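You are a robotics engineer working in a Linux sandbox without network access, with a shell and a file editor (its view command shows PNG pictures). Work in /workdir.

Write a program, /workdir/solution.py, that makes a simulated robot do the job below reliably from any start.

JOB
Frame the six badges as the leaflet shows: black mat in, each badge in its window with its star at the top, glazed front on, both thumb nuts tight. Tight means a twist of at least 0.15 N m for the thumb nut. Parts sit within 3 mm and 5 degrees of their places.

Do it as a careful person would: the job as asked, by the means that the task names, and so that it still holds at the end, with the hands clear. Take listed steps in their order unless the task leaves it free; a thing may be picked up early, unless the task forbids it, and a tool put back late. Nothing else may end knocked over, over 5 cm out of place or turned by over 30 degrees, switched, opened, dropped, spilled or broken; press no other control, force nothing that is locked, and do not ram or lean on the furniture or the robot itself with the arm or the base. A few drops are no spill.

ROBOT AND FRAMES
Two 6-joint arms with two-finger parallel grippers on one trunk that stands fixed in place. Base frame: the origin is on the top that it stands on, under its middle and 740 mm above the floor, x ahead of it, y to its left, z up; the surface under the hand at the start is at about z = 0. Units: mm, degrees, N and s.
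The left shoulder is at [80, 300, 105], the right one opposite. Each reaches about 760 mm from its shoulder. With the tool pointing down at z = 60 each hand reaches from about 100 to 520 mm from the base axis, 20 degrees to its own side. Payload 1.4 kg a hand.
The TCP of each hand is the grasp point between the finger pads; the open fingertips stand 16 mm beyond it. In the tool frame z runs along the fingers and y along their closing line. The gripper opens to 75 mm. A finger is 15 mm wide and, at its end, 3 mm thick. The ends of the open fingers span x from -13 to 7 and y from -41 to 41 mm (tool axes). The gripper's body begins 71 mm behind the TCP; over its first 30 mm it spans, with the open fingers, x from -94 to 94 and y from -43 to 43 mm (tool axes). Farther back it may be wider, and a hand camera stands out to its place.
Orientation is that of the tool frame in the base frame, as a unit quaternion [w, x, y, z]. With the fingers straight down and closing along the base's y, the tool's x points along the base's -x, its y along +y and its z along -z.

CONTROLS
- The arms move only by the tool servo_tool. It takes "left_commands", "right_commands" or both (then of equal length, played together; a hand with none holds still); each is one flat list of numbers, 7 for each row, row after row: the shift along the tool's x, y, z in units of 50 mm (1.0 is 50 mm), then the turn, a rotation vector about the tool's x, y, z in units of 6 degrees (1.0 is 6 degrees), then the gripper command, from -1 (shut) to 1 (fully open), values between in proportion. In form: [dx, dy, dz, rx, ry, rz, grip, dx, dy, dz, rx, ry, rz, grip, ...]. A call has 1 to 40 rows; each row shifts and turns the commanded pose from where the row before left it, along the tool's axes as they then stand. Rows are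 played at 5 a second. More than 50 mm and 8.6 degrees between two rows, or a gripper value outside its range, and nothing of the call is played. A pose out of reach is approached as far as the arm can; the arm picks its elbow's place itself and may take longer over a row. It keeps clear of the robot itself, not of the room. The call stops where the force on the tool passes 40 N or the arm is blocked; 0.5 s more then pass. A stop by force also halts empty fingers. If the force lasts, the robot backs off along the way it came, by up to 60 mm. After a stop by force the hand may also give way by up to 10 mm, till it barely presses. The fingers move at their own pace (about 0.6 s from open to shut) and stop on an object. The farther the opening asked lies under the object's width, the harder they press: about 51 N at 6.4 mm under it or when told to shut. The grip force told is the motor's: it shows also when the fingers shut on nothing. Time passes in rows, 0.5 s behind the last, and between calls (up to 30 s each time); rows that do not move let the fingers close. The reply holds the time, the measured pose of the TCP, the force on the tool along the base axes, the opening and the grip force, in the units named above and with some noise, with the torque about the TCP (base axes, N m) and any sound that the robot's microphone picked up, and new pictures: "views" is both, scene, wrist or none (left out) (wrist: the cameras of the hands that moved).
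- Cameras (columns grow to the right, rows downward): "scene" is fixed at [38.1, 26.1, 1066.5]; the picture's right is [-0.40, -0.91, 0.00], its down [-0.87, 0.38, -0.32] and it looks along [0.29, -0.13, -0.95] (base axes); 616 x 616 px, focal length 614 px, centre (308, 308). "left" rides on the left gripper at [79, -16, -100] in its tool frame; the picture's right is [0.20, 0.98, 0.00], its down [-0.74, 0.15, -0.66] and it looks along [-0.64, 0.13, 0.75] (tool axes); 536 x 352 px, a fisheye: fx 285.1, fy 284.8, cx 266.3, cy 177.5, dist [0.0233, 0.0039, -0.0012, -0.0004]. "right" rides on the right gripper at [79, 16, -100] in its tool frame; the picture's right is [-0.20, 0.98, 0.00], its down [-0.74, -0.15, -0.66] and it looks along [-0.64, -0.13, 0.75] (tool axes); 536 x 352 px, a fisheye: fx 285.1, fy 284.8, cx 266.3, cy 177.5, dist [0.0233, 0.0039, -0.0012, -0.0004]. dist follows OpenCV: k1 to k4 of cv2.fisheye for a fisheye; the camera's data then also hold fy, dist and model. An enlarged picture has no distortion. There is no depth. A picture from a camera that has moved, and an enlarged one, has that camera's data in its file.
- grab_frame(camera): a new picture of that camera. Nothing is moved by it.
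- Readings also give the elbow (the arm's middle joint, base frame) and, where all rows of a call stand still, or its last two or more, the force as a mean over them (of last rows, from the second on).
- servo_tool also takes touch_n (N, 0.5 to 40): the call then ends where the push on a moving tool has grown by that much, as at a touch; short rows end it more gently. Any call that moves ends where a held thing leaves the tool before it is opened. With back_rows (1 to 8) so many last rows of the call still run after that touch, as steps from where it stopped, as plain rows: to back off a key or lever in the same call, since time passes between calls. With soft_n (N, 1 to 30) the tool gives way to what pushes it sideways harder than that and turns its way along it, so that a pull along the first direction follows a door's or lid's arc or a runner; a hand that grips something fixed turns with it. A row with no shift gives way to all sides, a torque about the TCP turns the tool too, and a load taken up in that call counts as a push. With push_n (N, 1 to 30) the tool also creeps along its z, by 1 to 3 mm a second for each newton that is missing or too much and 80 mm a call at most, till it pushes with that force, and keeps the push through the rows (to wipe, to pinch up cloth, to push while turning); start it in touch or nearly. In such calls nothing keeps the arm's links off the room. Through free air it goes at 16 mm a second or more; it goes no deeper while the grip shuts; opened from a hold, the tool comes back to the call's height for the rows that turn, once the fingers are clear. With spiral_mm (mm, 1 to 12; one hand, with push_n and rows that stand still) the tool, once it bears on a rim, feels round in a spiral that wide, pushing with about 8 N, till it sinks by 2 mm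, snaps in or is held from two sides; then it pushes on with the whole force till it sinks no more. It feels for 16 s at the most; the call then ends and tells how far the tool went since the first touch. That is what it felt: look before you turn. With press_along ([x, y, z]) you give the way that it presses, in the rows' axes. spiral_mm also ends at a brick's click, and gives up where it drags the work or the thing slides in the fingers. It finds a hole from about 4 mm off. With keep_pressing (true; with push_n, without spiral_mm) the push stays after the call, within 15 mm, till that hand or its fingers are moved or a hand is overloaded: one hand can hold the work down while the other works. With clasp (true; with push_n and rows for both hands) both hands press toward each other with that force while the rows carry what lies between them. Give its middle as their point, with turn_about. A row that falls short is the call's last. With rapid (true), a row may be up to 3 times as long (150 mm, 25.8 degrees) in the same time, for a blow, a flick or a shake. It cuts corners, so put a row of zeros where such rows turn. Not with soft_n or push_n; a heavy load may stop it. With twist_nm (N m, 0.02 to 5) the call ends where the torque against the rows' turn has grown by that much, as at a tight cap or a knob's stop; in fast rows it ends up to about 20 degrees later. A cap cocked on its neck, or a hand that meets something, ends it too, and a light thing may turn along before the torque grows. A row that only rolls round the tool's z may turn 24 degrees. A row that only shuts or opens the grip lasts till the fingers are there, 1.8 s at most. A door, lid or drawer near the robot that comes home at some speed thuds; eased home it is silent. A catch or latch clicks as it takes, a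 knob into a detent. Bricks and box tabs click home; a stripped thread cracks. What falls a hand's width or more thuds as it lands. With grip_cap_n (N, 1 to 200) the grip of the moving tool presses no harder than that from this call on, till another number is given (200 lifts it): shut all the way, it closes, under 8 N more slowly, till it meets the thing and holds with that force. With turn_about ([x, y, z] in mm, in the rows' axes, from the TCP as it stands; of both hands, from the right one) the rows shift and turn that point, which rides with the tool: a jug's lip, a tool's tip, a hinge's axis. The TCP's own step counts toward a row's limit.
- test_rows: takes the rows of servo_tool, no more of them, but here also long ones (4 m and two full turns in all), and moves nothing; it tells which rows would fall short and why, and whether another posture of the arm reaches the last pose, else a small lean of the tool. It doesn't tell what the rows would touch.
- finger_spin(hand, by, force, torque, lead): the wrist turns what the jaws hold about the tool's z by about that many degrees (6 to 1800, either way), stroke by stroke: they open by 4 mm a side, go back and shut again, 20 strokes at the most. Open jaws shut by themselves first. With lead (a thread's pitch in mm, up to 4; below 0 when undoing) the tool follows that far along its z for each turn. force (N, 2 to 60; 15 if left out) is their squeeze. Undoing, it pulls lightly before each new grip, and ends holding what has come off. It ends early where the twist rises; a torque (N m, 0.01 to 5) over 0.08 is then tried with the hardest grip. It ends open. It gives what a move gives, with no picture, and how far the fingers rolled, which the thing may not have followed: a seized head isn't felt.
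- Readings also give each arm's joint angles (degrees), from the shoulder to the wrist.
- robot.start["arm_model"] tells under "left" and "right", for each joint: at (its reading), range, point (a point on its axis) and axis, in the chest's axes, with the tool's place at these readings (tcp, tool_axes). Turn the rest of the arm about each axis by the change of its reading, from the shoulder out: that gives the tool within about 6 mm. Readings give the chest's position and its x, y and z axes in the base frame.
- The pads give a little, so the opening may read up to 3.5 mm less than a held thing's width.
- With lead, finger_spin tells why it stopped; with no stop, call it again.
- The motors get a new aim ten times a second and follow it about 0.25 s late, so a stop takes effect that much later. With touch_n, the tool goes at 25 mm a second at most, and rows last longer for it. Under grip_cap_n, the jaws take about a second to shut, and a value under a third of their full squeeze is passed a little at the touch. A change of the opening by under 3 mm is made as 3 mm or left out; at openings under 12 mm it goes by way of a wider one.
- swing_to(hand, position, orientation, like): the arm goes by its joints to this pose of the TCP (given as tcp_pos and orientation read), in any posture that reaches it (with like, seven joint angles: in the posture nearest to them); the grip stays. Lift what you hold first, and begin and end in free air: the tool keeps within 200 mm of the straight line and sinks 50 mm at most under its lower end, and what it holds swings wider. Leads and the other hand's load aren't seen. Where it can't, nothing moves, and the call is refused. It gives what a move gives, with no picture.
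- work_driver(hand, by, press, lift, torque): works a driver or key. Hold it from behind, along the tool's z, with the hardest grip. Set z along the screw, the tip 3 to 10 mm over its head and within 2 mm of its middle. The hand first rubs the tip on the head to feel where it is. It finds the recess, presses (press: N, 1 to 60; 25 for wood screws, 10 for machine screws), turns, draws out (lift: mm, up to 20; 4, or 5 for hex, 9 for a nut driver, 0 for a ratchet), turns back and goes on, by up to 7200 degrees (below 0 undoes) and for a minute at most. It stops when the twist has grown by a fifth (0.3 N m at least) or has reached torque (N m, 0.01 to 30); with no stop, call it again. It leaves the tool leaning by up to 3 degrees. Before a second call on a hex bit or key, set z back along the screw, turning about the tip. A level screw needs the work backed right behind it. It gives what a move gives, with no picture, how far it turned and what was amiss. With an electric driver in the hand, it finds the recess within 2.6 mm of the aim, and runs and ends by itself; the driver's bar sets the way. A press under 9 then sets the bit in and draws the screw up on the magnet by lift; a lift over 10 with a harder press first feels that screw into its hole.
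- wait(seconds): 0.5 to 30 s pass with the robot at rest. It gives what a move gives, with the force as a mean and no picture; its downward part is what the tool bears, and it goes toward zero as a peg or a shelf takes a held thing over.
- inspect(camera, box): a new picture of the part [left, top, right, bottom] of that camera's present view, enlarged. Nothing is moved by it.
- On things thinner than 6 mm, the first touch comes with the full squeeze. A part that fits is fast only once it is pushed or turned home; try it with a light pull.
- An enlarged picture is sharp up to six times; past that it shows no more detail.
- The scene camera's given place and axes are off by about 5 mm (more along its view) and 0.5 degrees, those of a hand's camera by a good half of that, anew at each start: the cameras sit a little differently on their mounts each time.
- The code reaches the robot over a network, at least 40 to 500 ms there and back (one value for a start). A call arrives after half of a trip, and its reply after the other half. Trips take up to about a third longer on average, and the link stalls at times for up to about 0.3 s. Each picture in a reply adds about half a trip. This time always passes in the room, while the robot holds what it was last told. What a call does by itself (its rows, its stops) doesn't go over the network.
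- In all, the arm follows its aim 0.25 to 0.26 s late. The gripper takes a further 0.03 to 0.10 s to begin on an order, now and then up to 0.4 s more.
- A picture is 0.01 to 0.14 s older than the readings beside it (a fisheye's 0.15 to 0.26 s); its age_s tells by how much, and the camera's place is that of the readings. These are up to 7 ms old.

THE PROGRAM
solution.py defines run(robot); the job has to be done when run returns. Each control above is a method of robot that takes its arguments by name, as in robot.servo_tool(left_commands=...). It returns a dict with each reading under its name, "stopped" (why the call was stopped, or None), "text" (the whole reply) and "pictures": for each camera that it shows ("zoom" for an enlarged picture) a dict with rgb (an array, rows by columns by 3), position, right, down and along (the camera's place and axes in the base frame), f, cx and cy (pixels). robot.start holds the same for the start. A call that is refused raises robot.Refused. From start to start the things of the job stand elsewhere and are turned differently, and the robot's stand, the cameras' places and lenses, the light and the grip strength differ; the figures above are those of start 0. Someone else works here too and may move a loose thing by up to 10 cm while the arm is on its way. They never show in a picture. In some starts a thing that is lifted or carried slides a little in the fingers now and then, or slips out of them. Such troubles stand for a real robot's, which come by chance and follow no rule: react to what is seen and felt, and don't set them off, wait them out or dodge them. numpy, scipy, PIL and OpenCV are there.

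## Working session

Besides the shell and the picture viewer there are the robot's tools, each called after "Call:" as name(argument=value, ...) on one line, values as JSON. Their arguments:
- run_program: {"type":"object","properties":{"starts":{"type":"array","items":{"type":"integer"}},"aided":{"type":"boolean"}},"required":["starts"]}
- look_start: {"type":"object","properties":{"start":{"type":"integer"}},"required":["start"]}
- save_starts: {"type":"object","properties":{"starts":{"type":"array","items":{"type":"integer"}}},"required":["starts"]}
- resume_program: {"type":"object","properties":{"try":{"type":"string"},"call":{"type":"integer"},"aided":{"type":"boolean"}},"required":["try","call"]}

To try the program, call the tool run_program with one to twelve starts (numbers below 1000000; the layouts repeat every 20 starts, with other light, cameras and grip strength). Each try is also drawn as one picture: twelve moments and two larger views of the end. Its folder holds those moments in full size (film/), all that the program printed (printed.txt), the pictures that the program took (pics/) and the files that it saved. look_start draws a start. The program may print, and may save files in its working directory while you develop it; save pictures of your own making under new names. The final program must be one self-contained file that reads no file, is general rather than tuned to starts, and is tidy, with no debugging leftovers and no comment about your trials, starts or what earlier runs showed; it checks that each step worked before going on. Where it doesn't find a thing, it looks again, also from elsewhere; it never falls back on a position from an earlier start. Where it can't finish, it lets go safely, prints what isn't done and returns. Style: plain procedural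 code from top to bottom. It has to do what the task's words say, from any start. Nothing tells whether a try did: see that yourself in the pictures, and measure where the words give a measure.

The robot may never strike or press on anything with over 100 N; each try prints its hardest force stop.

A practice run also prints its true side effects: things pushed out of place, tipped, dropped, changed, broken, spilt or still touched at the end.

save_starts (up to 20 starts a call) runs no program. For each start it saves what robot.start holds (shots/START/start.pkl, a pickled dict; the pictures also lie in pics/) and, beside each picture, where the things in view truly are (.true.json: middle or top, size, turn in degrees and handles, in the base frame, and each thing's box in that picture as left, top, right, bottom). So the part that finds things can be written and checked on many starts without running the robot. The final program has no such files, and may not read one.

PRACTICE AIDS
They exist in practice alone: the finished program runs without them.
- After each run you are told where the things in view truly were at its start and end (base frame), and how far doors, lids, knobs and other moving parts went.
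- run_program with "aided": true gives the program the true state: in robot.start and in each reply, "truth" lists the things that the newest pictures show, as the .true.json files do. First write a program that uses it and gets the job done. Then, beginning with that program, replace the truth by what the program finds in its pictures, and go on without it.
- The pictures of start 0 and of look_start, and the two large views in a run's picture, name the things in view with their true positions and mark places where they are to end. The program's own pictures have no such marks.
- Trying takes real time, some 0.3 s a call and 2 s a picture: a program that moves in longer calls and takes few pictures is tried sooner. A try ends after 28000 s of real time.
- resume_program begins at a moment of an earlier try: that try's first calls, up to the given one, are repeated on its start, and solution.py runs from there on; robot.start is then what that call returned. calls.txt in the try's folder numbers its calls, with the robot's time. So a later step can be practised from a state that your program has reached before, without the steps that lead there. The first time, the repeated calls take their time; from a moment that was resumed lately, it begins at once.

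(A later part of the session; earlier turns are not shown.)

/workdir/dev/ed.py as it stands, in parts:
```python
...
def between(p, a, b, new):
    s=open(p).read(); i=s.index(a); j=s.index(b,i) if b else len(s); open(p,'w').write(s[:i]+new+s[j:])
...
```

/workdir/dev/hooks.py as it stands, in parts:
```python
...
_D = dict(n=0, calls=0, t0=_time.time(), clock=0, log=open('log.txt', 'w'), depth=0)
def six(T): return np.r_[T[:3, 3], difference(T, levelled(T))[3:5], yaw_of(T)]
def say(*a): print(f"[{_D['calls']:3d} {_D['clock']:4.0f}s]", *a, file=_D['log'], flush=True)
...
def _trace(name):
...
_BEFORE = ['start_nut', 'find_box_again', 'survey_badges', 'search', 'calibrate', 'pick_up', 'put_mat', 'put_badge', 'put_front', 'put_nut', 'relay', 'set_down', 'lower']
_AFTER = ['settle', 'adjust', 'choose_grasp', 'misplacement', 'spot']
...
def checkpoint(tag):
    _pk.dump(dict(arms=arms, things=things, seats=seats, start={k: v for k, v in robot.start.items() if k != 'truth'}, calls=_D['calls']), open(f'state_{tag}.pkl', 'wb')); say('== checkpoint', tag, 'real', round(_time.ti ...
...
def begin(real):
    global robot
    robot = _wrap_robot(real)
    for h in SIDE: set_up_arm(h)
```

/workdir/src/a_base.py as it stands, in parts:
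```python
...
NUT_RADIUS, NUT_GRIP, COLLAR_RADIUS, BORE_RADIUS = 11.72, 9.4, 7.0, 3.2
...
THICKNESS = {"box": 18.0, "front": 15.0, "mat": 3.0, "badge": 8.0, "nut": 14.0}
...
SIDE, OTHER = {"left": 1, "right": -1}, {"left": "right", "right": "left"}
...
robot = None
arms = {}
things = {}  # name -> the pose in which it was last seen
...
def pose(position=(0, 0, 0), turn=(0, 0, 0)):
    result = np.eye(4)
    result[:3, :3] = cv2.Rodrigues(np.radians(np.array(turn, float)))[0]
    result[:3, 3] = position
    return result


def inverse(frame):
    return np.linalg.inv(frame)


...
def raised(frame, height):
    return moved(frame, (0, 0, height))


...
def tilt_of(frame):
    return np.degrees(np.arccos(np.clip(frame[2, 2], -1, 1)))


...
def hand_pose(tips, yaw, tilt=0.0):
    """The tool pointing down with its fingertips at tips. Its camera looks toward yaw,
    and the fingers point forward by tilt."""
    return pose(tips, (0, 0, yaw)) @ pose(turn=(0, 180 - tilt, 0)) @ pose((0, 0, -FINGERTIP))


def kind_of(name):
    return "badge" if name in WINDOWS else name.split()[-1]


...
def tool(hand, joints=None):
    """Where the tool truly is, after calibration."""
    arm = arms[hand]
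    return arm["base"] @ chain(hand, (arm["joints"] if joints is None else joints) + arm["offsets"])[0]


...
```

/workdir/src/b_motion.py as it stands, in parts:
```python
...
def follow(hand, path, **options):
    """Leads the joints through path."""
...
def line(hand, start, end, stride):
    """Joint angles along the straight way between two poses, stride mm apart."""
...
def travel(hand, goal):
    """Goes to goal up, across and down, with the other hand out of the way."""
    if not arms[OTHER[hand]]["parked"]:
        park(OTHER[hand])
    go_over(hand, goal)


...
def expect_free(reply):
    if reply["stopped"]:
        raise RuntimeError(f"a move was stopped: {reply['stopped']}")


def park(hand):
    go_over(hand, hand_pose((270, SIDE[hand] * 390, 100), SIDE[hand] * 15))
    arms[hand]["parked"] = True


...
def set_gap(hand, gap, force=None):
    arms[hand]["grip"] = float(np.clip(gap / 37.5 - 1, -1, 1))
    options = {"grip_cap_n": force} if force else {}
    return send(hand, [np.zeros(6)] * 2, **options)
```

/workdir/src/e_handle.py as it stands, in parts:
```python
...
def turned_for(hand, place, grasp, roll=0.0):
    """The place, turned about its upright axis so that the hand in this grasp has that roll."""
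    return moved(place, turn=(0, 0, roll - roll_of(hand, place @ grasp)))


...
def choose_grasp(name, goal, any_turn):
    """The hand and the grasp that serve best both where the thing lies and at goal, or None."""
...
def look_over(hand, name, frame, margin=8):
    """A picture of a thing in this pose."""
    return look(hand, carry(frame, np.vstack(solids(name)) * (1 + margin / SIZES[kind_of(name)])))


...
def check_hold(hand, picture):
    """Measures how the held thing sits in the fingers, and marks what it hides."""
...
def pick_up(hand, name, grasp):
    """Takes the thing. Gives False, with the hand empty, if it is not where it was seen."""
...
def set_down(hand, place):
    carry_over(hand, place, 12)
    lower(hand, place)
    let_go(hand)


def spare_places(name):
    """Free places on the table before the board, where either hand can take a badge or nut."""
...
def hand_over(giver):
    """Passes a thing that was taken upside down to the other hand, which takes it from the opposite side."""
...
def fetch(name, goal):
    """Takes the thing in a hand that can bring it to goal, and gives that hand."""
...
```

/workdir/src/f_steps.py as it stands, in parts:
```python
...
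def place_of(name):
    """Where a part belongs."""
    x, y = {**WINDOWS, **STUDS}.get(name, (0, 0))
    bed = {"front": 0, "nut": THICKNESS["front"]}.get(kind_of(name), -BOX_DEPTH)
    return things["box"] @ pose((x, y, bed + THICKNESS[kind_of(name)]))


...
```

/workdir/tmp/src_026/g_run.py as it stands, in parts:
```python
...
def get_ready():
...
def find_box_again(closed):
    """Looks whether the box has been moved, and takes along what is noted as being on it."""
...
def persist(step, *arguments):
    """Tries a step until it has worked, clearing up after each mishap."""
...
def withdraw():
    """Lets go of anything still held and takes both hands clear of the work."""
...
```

```bash
cd /workdir && cat src/e_handle.py
```

```text
# ---------------------------------------------------------------- choosing a grasp

def grasps(kind):
    """Tool poses in a thing's frame, each with a cost."""
    if kind == "mat":
        return [(tilt + abs(y) / 10, hand_pose((0, y, -6), yaw, tilt))
                for y in (0, -61, 61) for yaw in (90, -90) for tilt in range(0, 25, 2)]
    if kind == "front":
        return [(tilt + (x > 0) * 20, hand_pose((x, 0, -9), yaw, tilt))
                for x in (-75, 75) for yaw in (90, -90) for tilt in range(0, 21, 4)]
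    if kind == "nut":
        return [(0, hand_pose((0, 0, -9), yaw)) for yaw in range(-180, 180, 15)]
    return [(tilt, hand_pose((0, 0, -5.7 + 0.08 * tilt), yaw, tilt))
            for yaw in range(-180, 180, 15) for tilt in range(0, 15, 2)]


def finger_room(frame, gap, name):
    """How far the fingers, opened to gap, stay from the other things, and the gripper from the trunk."""
    sides = [(7, 3, 16), (-7, 3, 16), (7, 5, 6), (-4, 5, 6), (-14.5, 5, 6), (7, 9, -9), (-26, 9, -9)]
    points = carry(frame, [(x, side * (gap / 2 + y), z) for x, y, z in sides for side in (-1, 1)])
    body = carry(frame, block((-94, 0, 110), (-45, 45), [-90]))
    room = np.hypot(body[:, 0], body[:, 1]).min() - TRUNK_RADIUS
    for other, place in things.items():
        if other in (name, "mat"):
            continue
        x, y, _ = np.abs(carry(inverse(place), points)).T
        if other in ("box", "front"):
            aside = np.abs(np.maximum(x - 75, y - 105)) - 10
        else:
            aside = np.hypot(x, y) - (BADGE_RADIUS if other in WINDOWS else NUT_RADIUS)
        room = min(room, np.maximum(aside, 2 * (points[:, 2] - place[2, 3])).min())
    return room


def roll_of(hand, frame):
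    """How far the tool in this pose is rolled from looking away from its arm's axis."""
    return wrapped(yaw_of(frame) + 180 - bearing(hand, frame[:3, 3])[0])


def turned_for(hand, place, grasp, roll=0.0):
    """The place, turned about its upright axis so that the hand in this grasp has that roll."""
    return moved(place, turn=(0, 0, roll - roll_of(hand, place @ grasp)))


def staleness(name, frame):
    """A cost for coming at a thing from a side that has failed before."""
    return sum(3 * (abs(wrapped(yaw - yaw_of(frame))) < 20) for other, yaw in failures if other == name)


def choose_straddle(name):
    """A hand and an upright grasp across the disc of a badge or nut that lies askew."""
    frame, options = things[name], []
    middle = carry(frame, (0, 0, -4.5))
    tips = middle - (0, 0, min(5, (middle[2] - carry(frame, np.vstack(solids(name)))[:, 2].min()) / 2))
    hand, lean = nearest_hand(tips), np.degrees(np.arctan2(frame[1, 2], frame[0, 2]))
    for yaw in range(0, 360, 15 if tilt_of(frame) > 180 - ASKEW else 180):
        goal = hand_pose(tips, lean + yaw)
        roll = abs(roll_of(hand, goal))
        if roll < 105:
            crowding = 3 * max(0, 3 - finger_room(goal, GRIPS[kind_of(name)][0], name))
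            options.append((crowding + roll / 40 + staleness(name, goal), goal))
    goal = min(options, key=lambda option: option[0])[1]
    goal[:3, :3] = tool(hand, solve_leaning(hand, raised(goal, 20), 4.0))[:3, :3]
    return hand, inverse(frame) @ moved(goal, tips - carry(goal, (0, 0, FINGERTIP)))


def choose_grasp(name, goal, any_turn):
    """The hand and the grasp that serve best both where the thing lies and at goal, or None."""
    kind = kind_of(name)
    opening, width, _ = GRIPS[kind]
    options = []
    for cost, grasp in grasps(kind):
        start = things[name] @ grasp
        cost += 3 * max(0, 3 - finger_room(start, opening, name)) + staleness(name, start)
        for hand in arms:
            end = (turned_for(hand, goal, grasp) if any_turn else goal) @ grasp
            roll = max(abs(roll_of(hand, frame)) for frame in (start, end))
            if roll < 113 and max(bearing(hand, frame[:3, 3])[1] for frame in (start, end)) < 570:
                crowding = 3 * max(0, 3 - finger_room(end, width + 4, name))
                options.append((cost + crowding + roll / 40, hand, grasp, (start, end)))
    for _, hand, grasp, ends in sorted(options, key=lambda option: option[0]):
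        if all(solve(hand, raised(end, height), 4.0) is not None for end in ends for height in (HOVER[kind], 0)):
            return hand, grasp
    return None


# ---------------------------------------------------------------- picking up and setting down

def look_over(hand, name, frame, margin=8):
    """A picture of a thing in this pose."""
    return look(hand, carry(frame, np.vstack(solids(name)) * (1 + margin / SIZES[kind_of(name)])))


def shape_of(name):
    """The shape by which a thing is measured as it now lies."""
    return name if name in WINDOWS and tilt_of(things[name]) > 90 else kind_of(name)


def find_near(name, picture, spread):
    """Looks for a thing within 25 mm of its noted pose. A thing that shows no turn keeps the noted one."""
    before = things[name]
    found = spot(picture, name, carry(before, np.vstack(solids(name))).max(0) * (0, 0, 1) + before[:3, 3] * (1, 1, 0),
                 25, spread)
    if found and shape_of(name) in ("nut", *WINDOWS):
        things[name] = spun_like(things[name], before)
    return found


def track(name, picture, tilt=0.7):
    """Measures a thing anew near the pose in which it was last seen. Its tilt is good to about tilt."""
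    frame, share = measure([picture], shape_of(name), things[name], (4, 4, 3, tilt, tilt, 2), 5)
    if share > 0.65:
        things[name] = frame
    elif not find_near(name, picture, (20, 20, 6, tilt, tilt, 6)):
        raise RuntimeError(f"the {name} is not where it was")


def check_hold(hand, picture):
    """Measures how the held thing sits in the fingers, and marks what it hides."""
    arm = arms[hand]
    name = arm["held"]
    if not holds(hand):
        raise RuntimeError(f"the {name} is no longer in the hand")
    guess = tool(hand) @ arm["in hand"]
    frame, share = measure([picture], kind_of(name), guess, (4, 4, 3, 4, 4, 4), 4)
    if name == "nut" and tilt_of(inverse(guess) @ frame) < 6.5:  # a smaller tilt is not told from its chamfer
        frame, share = measure([picture], "nut", guess, (3, 3, 2, 0.3, 0.3, 0.1), 4)
    if share < 0.6:
        raise RuntimeError(f"the {name} has shifted in the hand")
    arm["in hand"], things[name] = inverse(tool(hand)) @ frame, frame
    cover(picture, frame, solids(name))


def holds(hand):
    arm = arms[hand]
    return arm["held"] is not None and abs(arm["gap"] - GRIPS[kind_of(arm["held"])][1]) < 5


def grip(hand, name, grasp):
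    """Shuts the fingers, which centre the thing between them."""
    arm = arms[hand]
    set_gap(hand, 0, GRIPS[kind_of(name)][2])
    arm["held"], arm["in hand"] = name, inverse(tool(hand)) @ things[name]
    arm["in hand"][1, 3] = inverse(grasp)[1, 3]
    if not holds(hand):
        raise RuntimeError(f"the fingers missed the {name}")


def pick_up(hand, name, grasp):
    """Takes the thing. Gives False, with the hand empty, if it is not where it was seen."""
    arm, kind = arms[hand], kind_of(name)
    planned = things[name]
    failures.append((name, yaw_of(planned @ grasp)))
    set_gap(hand, GRIPS[kind][0])
    travel(hand, raised(planned @ grasp, 45))
    if not find_near(name, look_over(hand, name, planned, 25), arm["spread"]):
        search(name)
        return False
    if np.abs(difference(things[name], planned)[3:]).max() > (15 if tilt_of(planned) > ASKEW else 8):
        return False
    if tilt_of(planned) > ASKEW:
        grasp = inverse(things[name]) @ moved(planned @ grasp, difference(things[name], planned)[:3])
    rim = carry(things[name], np.vstack(solids(name)))[:, 2].max()
    above = 5 + rim - carry(things[name] @ grasp, (0, 0, FINGERTIP))[2]
    for _ in range(3):
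        settle(hand, raised(things[name] @ grasp, min(above, 40)), 1.0, 2)
        track(name, look_over(hand, name, things[name]))
        goal = things[name] @ grasp
        error = difference(goal, tool(hand))
        if np.linalg.norm(error[:2]) > 12 or np.abs(error[3:]).max() > 8:
            return False
        if np.linalg.norm(error[:2]) < (1.2 if kind == "nut" else 2.0):
            break
    expect_free(sink(hand, goal[2, 3]))
    arm["taken from"] = things[name]
    grip(hand, name, grasp)
    expect_free(sink(hand, goal[2, 3] + 14, 3))
    failures.pop()
    return True


def carry_over(hand, goal, height, within=2.0):
    """Brings the held thing to height above goal."""
    arm = arms[hand]
    target = raised(goal, height) @ inverse(arm["in hand"])
    if np.linalg.norm(difference(target, tool(hand))[:2]) > 15:
        travel(hand, raised(target, 8))
    return settle(hand, target, within, 3 if within > 1 else 6, SIZES[kind_of(arm["held"])])


def lower(hand, goal):
    """Takes the held thing straight down to goal's height, and on until it rests."""
    expect_free(sink(hand, (goal @ inverse(arms[hand]["in hand"]))[2, 3] + 1))
    for _ in range(6):
        height = tool(hand)[2, 3]
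        expect_free(sink(hand, height - 2.5, 1.0))
        if height - tool(hand)[2, 3] < 1.2:
            return


def let_go(hand):
    """Opens a little and draws the fingers straight up."""
    arm = arms[hand]
    things[arm["held"]] = tool(hand) @ arm["in hand"]
    set_gap(hand, max(arm["gap"], GRIPS[kind_of(arm["held"])][1]) + 5)
    arm["held"] = None
    sink(hand, tool(hand)[2, 3] + 22, 4)


def set_down(hand, place):
    carry_over(hand, place, 12)
    lower(hand, place)
    let_go(hand)


def spare_places(name):
    """Free places on the table before the board, where either hand can take a badge or nut."""
    others = [frame for other, frame in things.items() if other != name]
    for y in (0, 50, -50, 100, -100):
        place = pose((things["box"][0, 3] - 130 - SIZES[kind_of(name)], y, THICKNESS[kind_of(name)]))
        if all(np.linalg.norm(difference(frame, place)[:2]) > 75 for frame in others):
            yield place


def relay(name):
    """Lays a thing aside for the hand that can bring it to its place."""
    for place in spare_places(name) if kind_of(name) in ("badge", "nut") else ():
        choice = choose_grasp(name, place, True)
        if choice:
            hand, grasp = choice
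            if pick_up(hand, name, grasp):
                set_down(hand, turned_for(hand, place, grasp))
            return
    del things[name]
    raise RuntimeError(f"no hand reaches the {name}")


def hand_over(giver):
    """Passes a thing that was taken upside down to the other hand, which takes it from the opposite side."""
    taker, name = OTHER[giver], arms[giver]["held"]
    grasp = hand_pose((0, 0, -8 if name == "nut" else -6), 0)
    travel(giver, hand_pose((300, 0, 200), -90 * SIDE[giver], 90))
    set_gap(taker, GRIPS[kind_of(name)][0])
    frame = spun_like(tool(giver) @ arms[giver]["in hand"], tool(giver) @ pose(turn=(0, 0, 90)))
    go_over(taker, frame @ pose((0, 0, 50)) @ grasp)
    for distance in (22, 14):
        picture = look_over(taker, name, frame, 25)
        picture["pose"] = inverse(frame) @ picture["pose"]
        if not spot(picture, name, np.zeros(3), 25, (20, 20, 10, 2, 2, 6)) or tilt_of(things[name]) > 20:
            raise RuntimeError(f"the {taker} hand does not see the {name} in the other")
        things[name], frame = frame @ things[name], frame @ spun_like(things[name], np.eye(4))
        settle(taker, frame @ pose((0, 0, distance)) @ grasp, 1.0, 3)
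    expect_free(follow(taker, line(taker, tool(taker), frame @ grasp, 2)))
    arms[taker]["taken from"] = next(spare_places(name))
    grip(taker, name, grasp)
    set_gap(giver, arms[giver]["gap"] + 14)
    arms[giver]["held"] = None
    expect_free(follow(giver, line(giver, tool(giver), tool(giver) @ pose((0, 0, -50)), 6)))
    return taker


def set_upright(name):
    """Takes a badge or nut that lies askew and lays it aside, tipped so far that it comes to rest upright."""
    hand, grasp = choose_straddle(name)
    if not pick_up(hand, name, grasp):
        return
    if tilt_of(things[name]) > 125:
        hand = hand_over(hand)
    x, _, z = arms[hand]["in hand"][:3, 2]
    tips = min(spare_places(name), key=lambda place: bearing(hand, place[:3, 3])[1])[:3, 3]
    frame = hand_pose(tips, -90 * SIDE[hand], np.clip(np.degrees(np.arctan2(-x, -z)), -28, 28))
    place = frame @ arms[hand]["in hand"]
    set_down(hand, raised(place, -carry(place, np.vstack(solids(name)))[:, 2].min()))
    search(name)


def fetch(name, goal):
    """Takes the thing in a hand that can bring it to goal, and gives that hand."""
    if name not in things:
        search(name)
    for _ in range(8):
        if kind_of(name) in ("badge", "nut") and tilt_of(things[name]) > ASKEW:
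            set_upright(name)
            continue
        choice = choose_grasp(name, goal, name == "nut")
        if choice is None:
            relay(name)
        elif pick_up(choice[0], name, choice[1]):
            return choice[0]
    raise RuntimeError(f"the {name} could not be picked up")


def free_hands():
    """After a mishap: puts back what a hand still holds, and notes where a lost thing fell."""
    take_readings(robot.wait(seconds=1.0))
    for hand, arm in arms.items():
        name = arm["held"]
        if name and holds(hand):
            set_down(hand, arm["taken from"])
        elif name:
            lost = levelled(tool(hand) @ arm["in hand"])
            things[name], arm["held"] = raised(lost, arm["taken from"][2, 3] - lost[2, 3]), None
        if arm["grip"] == -1:
            set_gap(hand, arm["gap"] + 8)
```

```bash
cd /workdir && cat src/f_steps.py src/g_run.py; echo ------; cat dev/hooks.py dev/x2.py dev/build.sh dev/ed.py; cat tmp/resume.txt
```

```text
# ---------------------------------------------------------------- the leaflet's steps

def place_of(name):
    """Where a part belongs."""
    x, y = {**WINDOWS, **STUDS}.get(name, (0, 0))
    bed = {"front": 0, "nut": THICKNESS["front"]}.get(kind_of(name), -BOX_DEPTH)
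    return things["box"] @ pose((x, y, bed + THICKNESS[kind_of(name)]))


def misplacement(name):
    """How far a part is from its place, along that place's axes."""
    return difference(inverse(place_of(name)) @ things[name], np.eye(4))


def put_mat():
    hand = fetch("mat", place_of("mat"))
    for height in (HOVER["mat"] + 8, HOVER["mat"]):
        carry_over(hand, place_of("mat"), height)
        picture = look_over(hand, "box", things["box"])
        check_hold(hand, picture)
        track("box", picture)
    carry_over(hand, place_of("mat"), HOVER["mat"] - 2, 0.8)
    expect_free(sink(hand, (place_of("mat") @ inverse(arms[hand]["in hand"]))[2, 3] + 2))
    let_go(hand)
    travel(hand, raised(tool(hand), 40))
    picture = look_over(hand, "box", things["box"])
    track("box", picture)
    cover(picture, things["box"], solids("box"))
    things["mat"] = place_of("mat")
    track("mat", picture, 4)
    error = misplacement("mat")
    return abs(error[2]) < 2.5 and np.abs(error[3:5]).max() < 1.5


def track_window(name, picture):
    """Measures the badge's window anew, and moves the box's pose along with it."""
    guess = raised(place_of(name), THICKNESS["mat"] - THICKNESS["badge"])
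    frame, share = measure([picture], "window", guess, (4, 4, 2, 0.3, 0.3, 0.01), 5)
    if share < 0.6:
        raise RuntimeError(f"the window for the {name} badge does not show")
    things["box"] = moved(things["box"], difference(frame, guess)[:3])


def badge_is_in(name):
    """So near its window, a badge lies level only if it has dropped in."""
    error = misplacement(name)
    return np.linalg.norm(error[:3]) < 8 and np.linalg.norm(error[3:5]) < 2.3 and abs(error[5]) < 3


def put_badge(name):
    hand = fetch(name, place_of(name))
    carry_over(hand, place_of(name), HOVER["badge"])
    picture = look_over(hand, name, raised(place_of(name), 8), 14)
    check_hold(hand, picture)
    track_window(name, picture)
    carry_over(hand, place_of(name), 8, 0.7)
    expect_free(sink(hand, (place_of(name) @ inverse(arms[hand]["in hand"]))[2, 3] + 0.5))
    let_go(hand)
    things[name] = place_of(name)
    track(name, look_over(hand, name, things[name]), 5)
    return badge_is_in(name)


def look_from_above():
    """A picture of the box in which all six windows show between the fingers."""
    set_gap("left", 75)
    travel("left", hand_pose(carry(things["box"], (-8, 62, 100)), yaw_of(things["box"]) - 90))
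    return look_over("left", "box", things["box"])


def survey_badges():
    """Measures all badges against the box and sets anew any that has shifted."""
    track("box", look_from_above())
    for name in WINDOWS:
        picture = look_over("left", name, place_of(name), 14)
        if not spot(picture, name, place_of(name)[:3, 3], 12, (4, 4, 3, 5, 5, 6)) or not badge_is_in(name):
            put_badge(name)
            return False
        seats[name] = inverse(things["box"]) @ things[name]
    return True


def track_display(picture):
    """Measures the box anew by the badges, which still show when the front hides its rails."""
    frame, share = measure([picture], "display", things["box"], (4, 4, 3, 1, 1, 2), 5)
    if share < 0.5:
        raise RuntimeError("the badges do not show through the glass")
    things["box"] = frame


def watch_front(hand):
    """How far the held front is from its place."""
    picture = look_over(hand, "box", things["box"])
    check_hold(hand, picture)
    track_display(picture)
    return misplacement("front")


def front_is_on():
    """Looks from above whether the front lies flush on the box."""
    picture = look_from_above()
    frame, share = measure([picture], "front", place_of("front"), (4, 4, 4, 2, 2, 2), 5)
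    if share < 0.65 or not has_right_inside(picture, "front", frame):
        return False
    things["front"] = frame
    cover(picture, frame, solids("front"))
    track_display(picture)
    error = misplacement("front")
    return np.abs(error[:3]).max() < 2.5 and np.abs(error[3:]).max() < 1.5


def put_front():
    if "front" in things and np.linalg.norm(misplacement("front")[:2]) < 15 and front_is_on():
        return True
    hand = fetch("front", place_of("front"))
    carry_over(hand, place_of("front"), HOVER["front"] + 4)
    watch_front(hand)
    for x, y in NUDGES:
        carry_over(hand, place_of("front") @ pose((x, y, 0)), STUD_HEIGHT + 3.5, 0.6)
        tips = tool(hand)[2, 3] - watch_front(hand)[2] + STUD_HEIGHT
        expect_free(sink(hand, tips - 7, 1.5))
        error = watch_front(hand)
        if error[2] + STUD_Y * abs(np.radians(error[3])) < STUD_HEIGHT - 2.5:
            lower(hand, place_of("front"))
            let_go(hand)
            return front_is_on()
        expect_free(sink(hand, tips + 5))
    raise RuntimeError("the front does not go onto the studs")


def track_closed_box(hand):
    """Measures the box anew by the front that lies on it."""
    picture = look_over(hand, "front", place_of("front"), 4)
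    frame, share = measure([picture], "front", place_of("front"), (4, 4, 3, 1, 1, 2), 5)
    if share < 0.65:
        raise RuntimeError("the box is not where it was")
    things["front"], things["box"] = frame, frame @ pose((0, 0, -THICKNESS["front"]))


def watch_nut(hand, name):
    """How far the held nut is from its seat on the stud of that name."""
    track_closed_box(hand)
    check_hold(hand, look_over(hand, "nut", tool(hand) @ arms[hand]["in hand"], 12))
    return difference(things["nut"], place_of(name))[:3]


def stroke(hand):
    """Turns the gripped nut clockwise and opens. Gives the angle at which it was tight, or None."""
    start = tool(hand)
    turns = np.linspace(0, -STROKE_ROLL - roll_of(hand, start), 31)[1:]
    reply = follow(hand, [solve_leaning(hand, moved(start, (0, 0, PITCH * turn / 360), (0, 0, turn))) for turn in turns],
                   twist_nm=TWIST)
    set_gap(hand, 44)
    if reply["stopped"] and "torque" in reply["stopped"]:
        return abs(wrapped(yaw_of(start) - yaw_of(tool(hand))))
    return expect_free(reply)


def find_stud(hand, name):
    """How far the stud, seen from under the held nut, stands from the middle of its hole in the front."""
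    track_closed_box(hand)
    picture = look_over(hand, "nut", raised(tool(hand) @ arms[hand]["in hand"], -5), 14)
    check_hold(hand, picture)
    guess = things["box"] @ pose((*STUDS[name], STUD_HEIGHT))
    frame, share = fit([picture], "stud", guess, (2, 2, 0.05, 0.1, 0.1, 0.1), 2.5)
    if share < 0.6:
        raise RuntimeError(f"the stud for the {name} does not show")
    return difference(frame, guess)[:3]


def start_nut(name):
    """Lines a loose nut up just over the stud's tip and lets it settle on. Pushed on, it would jolt the badges."""
    hand = fetch("nut", place_of(name))
    arm = arms[hand]
    carry_over(hand, turned_for(hand, place_of(name), inverse(arm["in hand"]), STROKE_ROLL), HOVER["nut"])
    offset = find_stud(hand, name)
    for attempt in range(8):
        goal = turned_for(hand, moved(place_of(name), offset), inverse(arm["in hand"]), STROKE_ROLL)
        carry_over(hand, goal, 10.8, 0.4)
        error = watch_nut(hand, name) - offset
        if np.linalg.norm(error[:2]) < 0.5 + 0.04 * attempt and error[2] < 11.8 + 0.1 * attempt:
            return let_go(hand)
    raise RuntimeError(f"the {name} could not be lined up with its stud")


def look_at_stud(hand, name):
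    """Brings the open fingers over the stud, rolled back for a stroke. Notes the nut on it, if there is one."""
    if abs(arms[hand]["gap"] - 44) > 3:
        set_gap(hand, 44)
    grasp = hand_pose((0, 0, 12), 0)
    travel(hand, turned_for(hand, place_of(name), grasp, STROKE_ROLL) @ grasp)
    track_closed_box(hand)
    guess = raised(place_of(name), 3)
    frame, share = fit([look_over(hand, name, guess, 12)], "nut", guess, (1, 1, 4, 0.3, 0.3, 0.1), 4)
    things.pop(name, None)
    if share > 0.45 and np.linalg.norm(difference(frame, guess)[:2]) < 3:
        things[name] = frame
        things.pop("nut", None)
    return name in things


def put_nut(name):
    """Runs a nut down its stud, until two strokes in a row end on the full twist."""
    hand, was_tight = nearest_hand(place_of(name)[:3, 3]), False
    if not look_at_stud(hand, name):
        start_nut(name)
    grasp = hand_pose((0, 0, -8), 0)
    for _ in range(16):
        if not look_at_stud(hand, name):
            raise RuntimeError(f"the {name} is not on its stud")
        settle(hand, turned_for(hand, things[name], grasp, STROKE_ROLL) @ grasp, 1.5, 3)
        set_gap(hand, 0, 40)
        if abs(arms[hand]["gap"] - GRIPS["nut"][1]) > 4:
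            raise RuntimeError(f"the fingers missed the {name}")
        angle = stroke(hand)
        if was_tight and angle is not None and angle < 60:
            return misplacement(name)[2] < 2.5
        was_tight = angle is not None
    return False


# ---------------------------------------------------------------- the job

def get_ready():
    for hand in arms:
        park(hand)
        feel_friction(hand)
        park(hand)
    search("box")
    things["box"] = pose(np.r_[things["box"][:2, 3], BOX_TOP], (0, 0, yaw_of(things["box"])))
    for hand in arms:
        calibrate(hand)
    return True


def find_box_again(closed):
    """Looks whether the box has been moved, and takes along what is noted as being on it."""
    before, name = things["box"], "front" if closed else "box"
    on_it = {other: inverse(before) @ frame for other, frame in things.items()
             if np.all(np.abs(carry(inverse(before), frame[:3, 3])[:2]) < FRAME_OUTER)}
    centre = things[name][:3, 3]
    if look_for(nearest_hand(centre), name, centre, 120):
        box = things[name] @ inverse(on_it[name])
        things.update({other: box @ frame for other, frame in on_it.items()})


def persist(step, *arguments):
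    """Tries a step until it has worked, clearing up after each mishap."""
    for attempt in range(8):
        try:
            if attempt:
                free_hands()
            if attempt and step is not get_ready:
                find_box_again(step is put_nut)
            if step(*arguments):
                return True
        except (RuntimeError, robot.Refused) as trouble:
            print(f"Trouble: {trouble}.")
    return False


def withdraw():
    """Lets go of anything still held and takes both hands clear of the work."""
    for action, arguments in ((free_hands, ()), (park, ("left",)), (park, ("right",))):
        try:
            action(*arguments)
        except (RuntimeError, robot.Refused) as trouble:
            print(f"Trouble: {trouble}.")


def run(the_robot):
    global robot
    robot = the_robot
    for hand in SIDE:
        set_up_arm(hand)
    steps = [("measuring the arms", get_ready), ("the mat", put_mat),
             *((f"the {name} badge", put_badge, name) for name in WINDOWS),
             ("checking the badges", survey_badges), ("the glazed front", put_front),
             *((f"the {name}", put_nut, name) for name in STUDS)]
    while steps and persist(*steps[0][1:]):
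        del steps[0]
    withdraw()
    print("Not done: " + ", ".join(step[0] for step in steps) + "." if steps else "The badges are framed.")
------


# ======== development hooks ========
import pickle as _pk, time as _time, os as _os, copy as _copy, types as _types, traceback as _tb
from PIL import Image as _Image
np.set_printoptions(linewidth=220, suppress=True, precision=2)
_D = dict(n=0, calls=0, t0=_time.time(), clock=0, log=open('log.txt', 'w'), depth=0)
def six(T): return np.r_[T[:3, 3], difference(T, levelled(T))[3:5], yaw_of(T)]
def say(*a): print(f"[{_D['calls']:3d} {_D['clock']:4.0f}s]", *a, file=_D['log'], flush=True)
def _wrap_robot(real):
    w = _types.SimpleNamespace(start=real.start, Refused=real.Refused)
    def mk(name):
        def f(**k):
            _D['calls'] += 1
            r = getattr(real, name)(**k)
            _D['clock'] = r.get('clock', _D['clock'])
            if name != 'inspect': _D['last'] = r
            if name not in ('inspect', 'grab_frame') and [l for l in r['text'].split('\n') if l.strip() and not l.startswith(('left', 'right', 'chest', 'clock'))]:
                say('!!', name, {a: b for a, b in k.items() if 'commands' not in a}, '|', r.get('stopped'), '|', [l for l in r['text'].split('\n') if not l.startswith(('left', 'right', 'chest', 'clock'))], 'gaps', r.get('left_finger_gap'), r.get('right_finger_gap'))
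            return r
        return f
    for n in ('servo_tool', 'inspect', 'grab_frame', 'wait', 'finger_spin', 'test_rows', 'swing_to'): setattr(w, n, mk(n))
    return w
_look = look
def look(camera, points):
    p = _look(camera, points); _D['n'] += 1; p['id'] = _D['n']
    _Image.fromarray(p['rgb']).save(f"p{_D['n']:03d}.png")
    meta = {k: v for k, v in p.items() if k not in ('rgb', 'colour', 'free')}
    meta.update(cam=camera, things=dict(things), seats=dict(seats), arm=dict(arms[camera]) if camera in arms else None, tool=tool(camera) if camera in arms else None)
    _pk.dump(meta, open(f"p{_D['n']:03d}.pkl", 'wb')); return p
_fit = fit
def fit(pictures, shape, guess, spread, reach, *a, **k):
    T, q = _fit(pictures, shape, guess, spread, reach, *a, **k)
    with open('fits.pkl', 'ab') as f: _pk.dump(dict(ids=[p['id'] for p in pictures], shape=shape, guess=guess, spread=spread, reach=reach, T=T, q=q, free=[np.packbits(p['free'] > .5) for p in pictures] if q > .4 or reach < 12 and shape not in ('ring', 'nut') else None), f)
    if shape != 'ring' and (q > .4 or reach < 12 and shape != 'nut') and not (shape == 'badge' and reach < 1): say('  fit', [p['id'] for p in pictures], shape, six(T), 'd', difference(T, guess), f'q {q:.2f}')
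    return T, q
def _trace(name):
    f = globals().get(name)
    if f is None: return
    def g(*a, **k):
        short = lambda v: six(v) if isinstance(v, np.ndarray) and v.shape == (4, 4) else '..' if isinstance(v, (list, dict)) or callable(v) else v
        if name in _BEFORE: say('>', name, *map(short, a))
        try: r = f(*a, **k)
        except RuntimeError as e:
            if not hasattr(e, 'told'): e.told = 1; say('XX', name, e)
            raise
        if name == 'spot': say('  spot', a[0]['id'], a[1], r, six(things[a[1]]) if r else '')
        elif name in _AFTER: say(' ', name, *map(short, a), '->', *(map(short, r) if isinstance(r, tuple) else [short(r)]))
        return r
    g.tag = name; globals()[name] = g
_BEFORE = ['start_nut', 'find_box_again', 'survey_badges', 'search', 'calibrate', 'pick_up', 'put_mat', 'put_badge', 'put_front', 'put_nut', 'relay', 'set_down', 'lower']
_AFTER = ['settle', 'adjust', 'choose_grasp', 'misplacement', 'spot']
for _n in set(_BEFORE + _AFTER): _trace(_n)
def force(hand): return np.array(_D['last'][hand + '_ft_force'])
_sink = sink
def sink(hand, height, *a, **k):
    s = tool(hand); r = _sink(hand, height, *a, **k)
    say('  sink', hand, f'{s[2,3]:.1f}->{height:.1f}', 'err', difference(tool(hand), raised(s, height - s[2, 3])), 'F', force(hand)); return r
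_set_gap = set_gap
def set_gap(hand, gap, *a, **k):
    r = _set_gap(hand, gap, *a, **k); say('  gap', hand, gap, '->', arms[hand]['gap'], r[hand + '_gripper_force']); return r
def checkpoint(tag):
    _pk.dump(dict(arms=arms, things=things, seats=seats, start={k: v for k, v in robot.start.items() if k != 'truth'}, calls=_D['calls']), open(f'state_{tag}.pkl', 'wb')); say('== checkpoint', tag, 'real', round(_time.time() - _D['t0']))
def restore(real, tag):
    "after resume_program: takes the state of the try named in /workdir/tmp/resume.txt"
    global robot
    st = _pk.load(open(f"/workdir/runs/{open('/workdir/tmp/resume.txt').read().strip()}/state_{tag}.pkl", 'rb'))
    robot = _wrap_robot(real); robot.start = st['start']; arms.update(st['arms']); [a.setdefault('friction', FRICTION) for a in arms.values()]; things.update(st["things"]); seats.update(st.get("seats", {})); _D['calls'] = st['calls']
    take_readings(robot.wait(seconds=0.5))
def begin(real):
    global robot
    robot = _wrap_robot(real)
    for h in SIDE: set_up_arm(h)
_run, _persist = run, persist
def persist(step, *a):
    r = _persist(step, *a); tag = (a[0] if a else getattr(step,'tag',step.__name__)).replace(' ', '_'); say('STEP', tag, r); checkpoint(tag); return r
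_stroke = stroke
def stroke(hand):
    r = _stroke(hand); say('  stroke', hand, r); return r
_watch_nut = watch_nut
def watch_nut(hand, name):
    r = _watch_nut(hand, name); say('  watch_nut', r, 'F', force(hand)); return r
_find_stud = find_stud
def find_stud(hand, name):
    r = _find_stud(hand, name); say('  find_stud', r); return r
_search = search
def search(name):
    try: return _search(name)
    except RuntimeError as e:
        if 'nowhere' in str(e): checkpoint('lost'); raise KeyError(str(e))
        raise
_free_hands = free_hands
def free_hands():
    _D['mishaps'] = _D.get('mishaps', 0) + 1; checkpoint(f"mishap{_D['mishaps']}"); return _free_hands()
def run(real):
    try: _run(_wrap_robot(real))
    except Exception: print(_tb.format_exc()[-600:])
#!/bin/bash
# build.sh [experiment.py]: program parts + hooks + experiment -> solution.py
cd /workdir; cat src/[a-z]_*.py dev/hooks.py $1 > solution.py; python3 -m py_compile solution.py && wc -l solution.py
def sub(p, old, new, count=1):
    s=open(p).read(); assert old in s, (p, old); open(p,'w').write(s.replace(old,new,count))
def between(p, a, b, new):
    s=open(p).read(); i=s.index(a); j=s.index(b,i) if b else len(s); open(p,'w').write(s[:i]+new+s[j:])
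A,B,C,D,H,F,G=['/workdir/src/'+n+'.py' for n in 'a_base b_motion c_vision d_find e_handle f_steps g_run'.split()]
023_start23
```

```bash
cd /workdir && python3 - <<'E'
import json,glob
t=json.load(open(sorted(glob.glob('shots/0/pics/*scene*.true.json'))[0]))
print(json.dumps(t)[:1500])
E
ls runs | tail -15; grep -E 'STEP|checkpoint' runs/026_start41/log.txt | head -30; nproc
```

```text
{"time_s": 0.0, "things": [{"name": "window mat", "centre": [459.0, -252.0, 21.0], "size": [188.0, 128.0, 3.0], "yaw": -90.0, "tilt": 0, "foot_top_z": [19.0, 22.0], "box": [289, 192, 407, 280]}, {"name": "glazed front", "centre": [439.0, 268.0, 27.0], "size": [230.0, 170.0, 15.0], "yaw": -90.0, "tilt": 0, "foot_top_z": [19.0, 34.0], "box": [19, 283, 164, 424]}, {"name": "red souvenir badge", "centre": [275.0, -252.0, 20.0], "size": [44.0, 44.0, 8.0], "yaw": -55.0, "tilt": 0, "foot_top_z": [16.0, 24.0], "box": [381, 305, 406, 330]}, {"name": "yellow souvenir badge", "centre": [345.0, -322.0, 20.0], "size": [44.0, 44.0, 8.0], "yaw": -140.0, "tilt": 0, "foot_top_z": [16.0, 24.0], "box": [398, 258, 423, 281]}, {"name": "green souvenir badge", "centre": [275.0, -182.0, 20.0], "size": [44.0, 44.0, 8.0], "yaw": -70.0, "tilt": 0, "foot_top_z": [16.0, 24.0], "box": [346, 321, 371, 345]}, {"name": "blue souvenir badge", "centre": [345.0, -182.0, 20.0], "size": [44.0, 44.0, 8.0], "yaw": -115.0, "tilt": 0, "foot_top_z": [16.0, 24.0], "box": [329, 287, 354, 311]}, {"name": "purple souvenir badge", "centre": [275.0, -322.0, 20.0], "size": [44.0, 44.0, 8.0], "yaw": -30.0, "tilt": 0, "foot_top_z": [16.0, 24.0], "box": [416, 290, 441, 314]}, {"name": "orange souvenir badge", "centre": [345.0, -252.0, 20.0], "size": [44.0, 44.0, 8.0], "yaw": -130.0, "tilt": 0, "foot_top_z": [16.0, 24.0], "box": [364, 272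, 388, 296]}, {"name": "thumb nut", "centre": [292.0, 225.0, 16.0], "size": [24.0, 23.0, 14
024_start25
024_start27
025_start23
026_start40
026_start41
026_start42
026_start43
026_start44
026_start45
026_start46
026_start47
026_start49
026_start51
026_start52
026_start53
[ 46  105s] STEP get_ready True
[ 46  105s] == checkpoint get_ready real 187
[ 74  162s] STEP put_mat True
[ 74  162s] == checkpoint put_mat real 302
[ 96  205s] STEP green True
[ 96  205s] == checkpoint green real 377
[125  260s] STEP yellow True
[125  260s] == checkpoint yellow real 472
[144  300s] STEP red True
[144  300s] == checkpoint red real 534
[162  334s] STEP orange True
[162  334s] == checkpoint orange real 596
[179  368s] STEP purple True
[179  368s] == checkpoint purple real 649
[199  406s] STEP blue True
[199  406s] == checkpoint blue real 719
[209  417s] STEP survey_badges True
[209  417s] == checkpoint survey_badges real 757
[236  470s] STEP put_front True
[236  470s] == checkpoint put_front real 864
[357  783s] STEP left_nut True
[357  783s] == checkpoint left_nut real 1569
[502 1152s] STEP right_nut True
[502 1152s] == checkpoint right_nut real 2346
[502 1152s] == checkpoint mishap1 real 2346
2
```

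```bash
cd /workdir && cat > dev/x7.py <<'E'
# recovery experiments; the scenario follows from the start number
def truth(*words):
    r = robot.grab_frame(camera='scene')
    for t in r.get('truth', []) if isinstance(r.get('truth'), list) else r.get('truth', {}).get('things', []):
        if any(w in t['name'] for w in words): say('TRUTH', t['name'], t['centre'], 'yaw', t['yaw'], 'tilt', t['tilt'])
for _n in ['hand_over', 'set_upright', 'fetch', 'grip', 'look_again']:
    _BEFORE.append(_n); _AFTER.append(_n); _trace(_n)
_AFTER.append('choose_straddle'); _trace('choose_straddle')
_free_hands = free_hands
def free_hands():
    _D['mishaps'] = _D.get('mishaps', 0) + 1; checkpoint(f"mishap{_D['mishaps']}"); return _free_hands()
_search = search
def search(name):
    try: return _search(name)
    except RuntimeError as e:
        if 'nowhere' in str(e): checkpoint('lost'); raise KeyError(str(e))
        raise
def take(name):
    search(name)
    place = next(spare_places(name)) if kind_of(name) in ('badge', 'nut') else place_of(name)
    for _ in range(3):
        hand, grasp = choose_grasp(name, place, kind_of(name) in ('badge', 'nut'))
        if pick_up(hand, name, grasp): return hand
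def drop(hand):
    set_gap(hand, arms[hand]['gap'] + 12); set_gap(hand, 0, 25)
def flip_by_hands(name):
    giver = take(name); taker = OTHER[giver]; arm = arms[giver]
    over = pose((0, 0, -THICKNESS[kind_of(name)]), (180, 0, 0))
    if name == 'nut': over = pose((0, 0, -NUT_GRIP), (180, 0, 0))
    arm['in hand'] = arm['in hand'] @ over
    global spot
    real_spot = spot
    def blind(picture, name, centre, half, spread):
        ok = real_spot(picture, name, centre + (0, 0, 4.6 if name == 'nut' else 0), half, spread)
        say('  blind: saw', ok, six(things[name]), tilt_of(things[name]))
        things[name] = things[name] @ over if ok and tilt_of(things[name]) > 150 else np.eye(4)
        return True
    spot = blind
    try: hand = hand_over(giver)
    finally: spot = real_spot
    return hand, over
def do_test(name):
    hand = fetch(name, place_of('left nut' if name == 'nut' else name))
    say('FETCHED', hand); truth(name); check_hold(hand, look_over(hand, name, tool(hand) @ arms[hand]['in hand'], 12))
    say('in hand', six(arms[hand]['in hand']))
    set_down(hand, arms[hand]['taken from']); truth(name); return True
def scenario(k):
    name = ['green', 'blue', 'red', 'orange', 'nut', 'nut', 'nut', 'nut', 'nut', 'mat', 'front', 'green'][k]
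    if k in (0, 1, 4):
        hand, over = flip_by_hands(name)
        checkpoint('passed')
        place = next(spare_places(name))
        if k == 1: place = pose((things['box'][0, 3] - 20, things['box'][1, 3] - 160, 9 + 8))
        if name == 'nut': place[2, 3] = NUT_GRIP
        set_down(hand, turned_for(hand, place, inverse(arms[hand]['in hand'])))
        things[name] = things[name] @ over
        raise RuntimeError('test flip')
    hand = take(name); box = things['box'][:3, 3]
    if k in (2, 3, 5, 6, 7, 8):
        tilt = {2: 115, 3: 70, 5: 90, 6: 55, 7: 110, 8: 75}[k]
        z = {2: 120, 3: 70, 5: 90, 6: 55, 7: 110, 8: 70}[k]
        y = box[1] + {2: -150, 3: -130, 5: 150, 6: 160, 7: 140, 8: 0}[k]
        travel(hand, hand_pose((box[0] - (0 if k != 8 else 130), y, 160), -90 * SIDE[hand], tilt))
        expect_free(follow(hand, line(hand, tool(hand), raised(tool(hand), z - 160), 12)))
    elif k == 11:
        goal = things['box'] @ pose((-62, -20, 45), (0, 0, 20))
        travel(hand, turned_for(hand, goal, inverse(arms[hand]['in hand'])) @ inverse(arms[hand]['in hand']))
    else:
        goal = place_of(name) @ pose((15, -60 if name == 'mat' else 45, 50), (0, 0, 12))
        travel(hand, goal @ inverse(arms[hand]['in hand']))
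    drop(hand)
    if k in (2, 3, 5, 6, 7, 8): follow(hand, line(hand, tool(hand), raised(tool(hand), 80), 20))
    raise RuntimeError('test drop')
def recover(k):
    name = ['green', 'blue', 'red', 'orange', 'nut', 'nut', 'nut', 'nut', 'nut', 'mat', 'front', 'green'][k]
    free_hands(); park('left'); park('right'); truth(name); checkpoint('dropped')
    find_box_again(False)
    say('RESULT', persist(put_mat) if name == 'mat' else persist(do_test, name)); truth(name)
    withdraw()
def run(real):
    k = int(_os.getcwd().split('start')[-1]) % 12
    try:
        begin(real); get_ready(); checkpoint('ready')
        try: scenario(k)
        except RuntimeError as e: say('SCENARIO', k, e)
        recover(k)
    except Exception: print(_tb.format_exc()[-900:]); say(_tb.format_exc())
E
dev/build.sh dev/x7.py; python3 - <<'E'
import pickle
s=pickle.load(open('/workdir/shots/0/start.pkl','rb')); print([k for k in s.keys()]); print(type(s.get('truth')))
E
grep -n "truth" dev/*.py | head
```

```text
1685 solution.py
['stopped', 'text', 'clock', 'left_tcp_pos', 'left_orientation', 'left_ft_force', 'left_torque', 'left_finger_gap', 'left_gripper_force', 'left_joint angles', 'left_elbow', 'right_tcp_pos', 'right_orientation', 'right_ft_force', 'right_torque', 'right_finger_gap', 'right_gripper_force', 'right_joint angles', 'right_elbow', 'chest position', 'chest axes', 'pictures', 'arm_model']
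<class 'NoneType'>
dev/hooks.py:63:    _pk.dump(dict(arms=arms, things=things, seats=seats, start={k: v for k, v in robot.start.items() if k != 'truth'}, calls=_D['calls']), open(f'state_{tag}.pkl', 'wb')); say('== checkpoint', tag, 'real', round(_time.time() - _D['t0']))
dev/x7.py:2:def truth(*words):
dev/x7.py:4:    for t in r.get('truth', []) if isinstance(r.get('truth'), list) else r.get('truth', {}).get('things', []):
dev/x7.py:44:    say('FETCHED', hand); truth(name); check_hold(hand, look_over(hand, name, tool(hand) @ arms[hand]['in hand'], 12))
dev/x7.py:46:    set_down(hand, arms[hand]['taken from']); truth(name); return True
dev/x7.py:76:    free_hands(); park('left'); park('right'); truth(name); checkpoint('dropped')
dev/x7.py:78:    say('RESULT', persist(put_mat) if name == 'mat' else persist(do_test, name)); truth(name)
```

```bash
cd /workdir && python3 - <<'E'
import sys; sys.path.insert(0,'dev')
from ed import *
between('dev/x7.py','def truth(','for _n in', '''def truth(*words):
    r = robot.grab_frame(camera='scene')
    try:
        t = r['truth']; t = t.get('things', t) if isinstance(t, dict) else t
        for t in t:
            if any(w in t['name'] for w in words): say('TRUTH', t['name'], t['centre'], 'yaw', t['yaw'], 'tilt', t['tilt'])
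    except Exception as e: say('TRUTH?', e, str(r.get('truth'))[:1500])
''')
E
dev/build.sh dev/x7.py
```

```text
1688 solution.py
```

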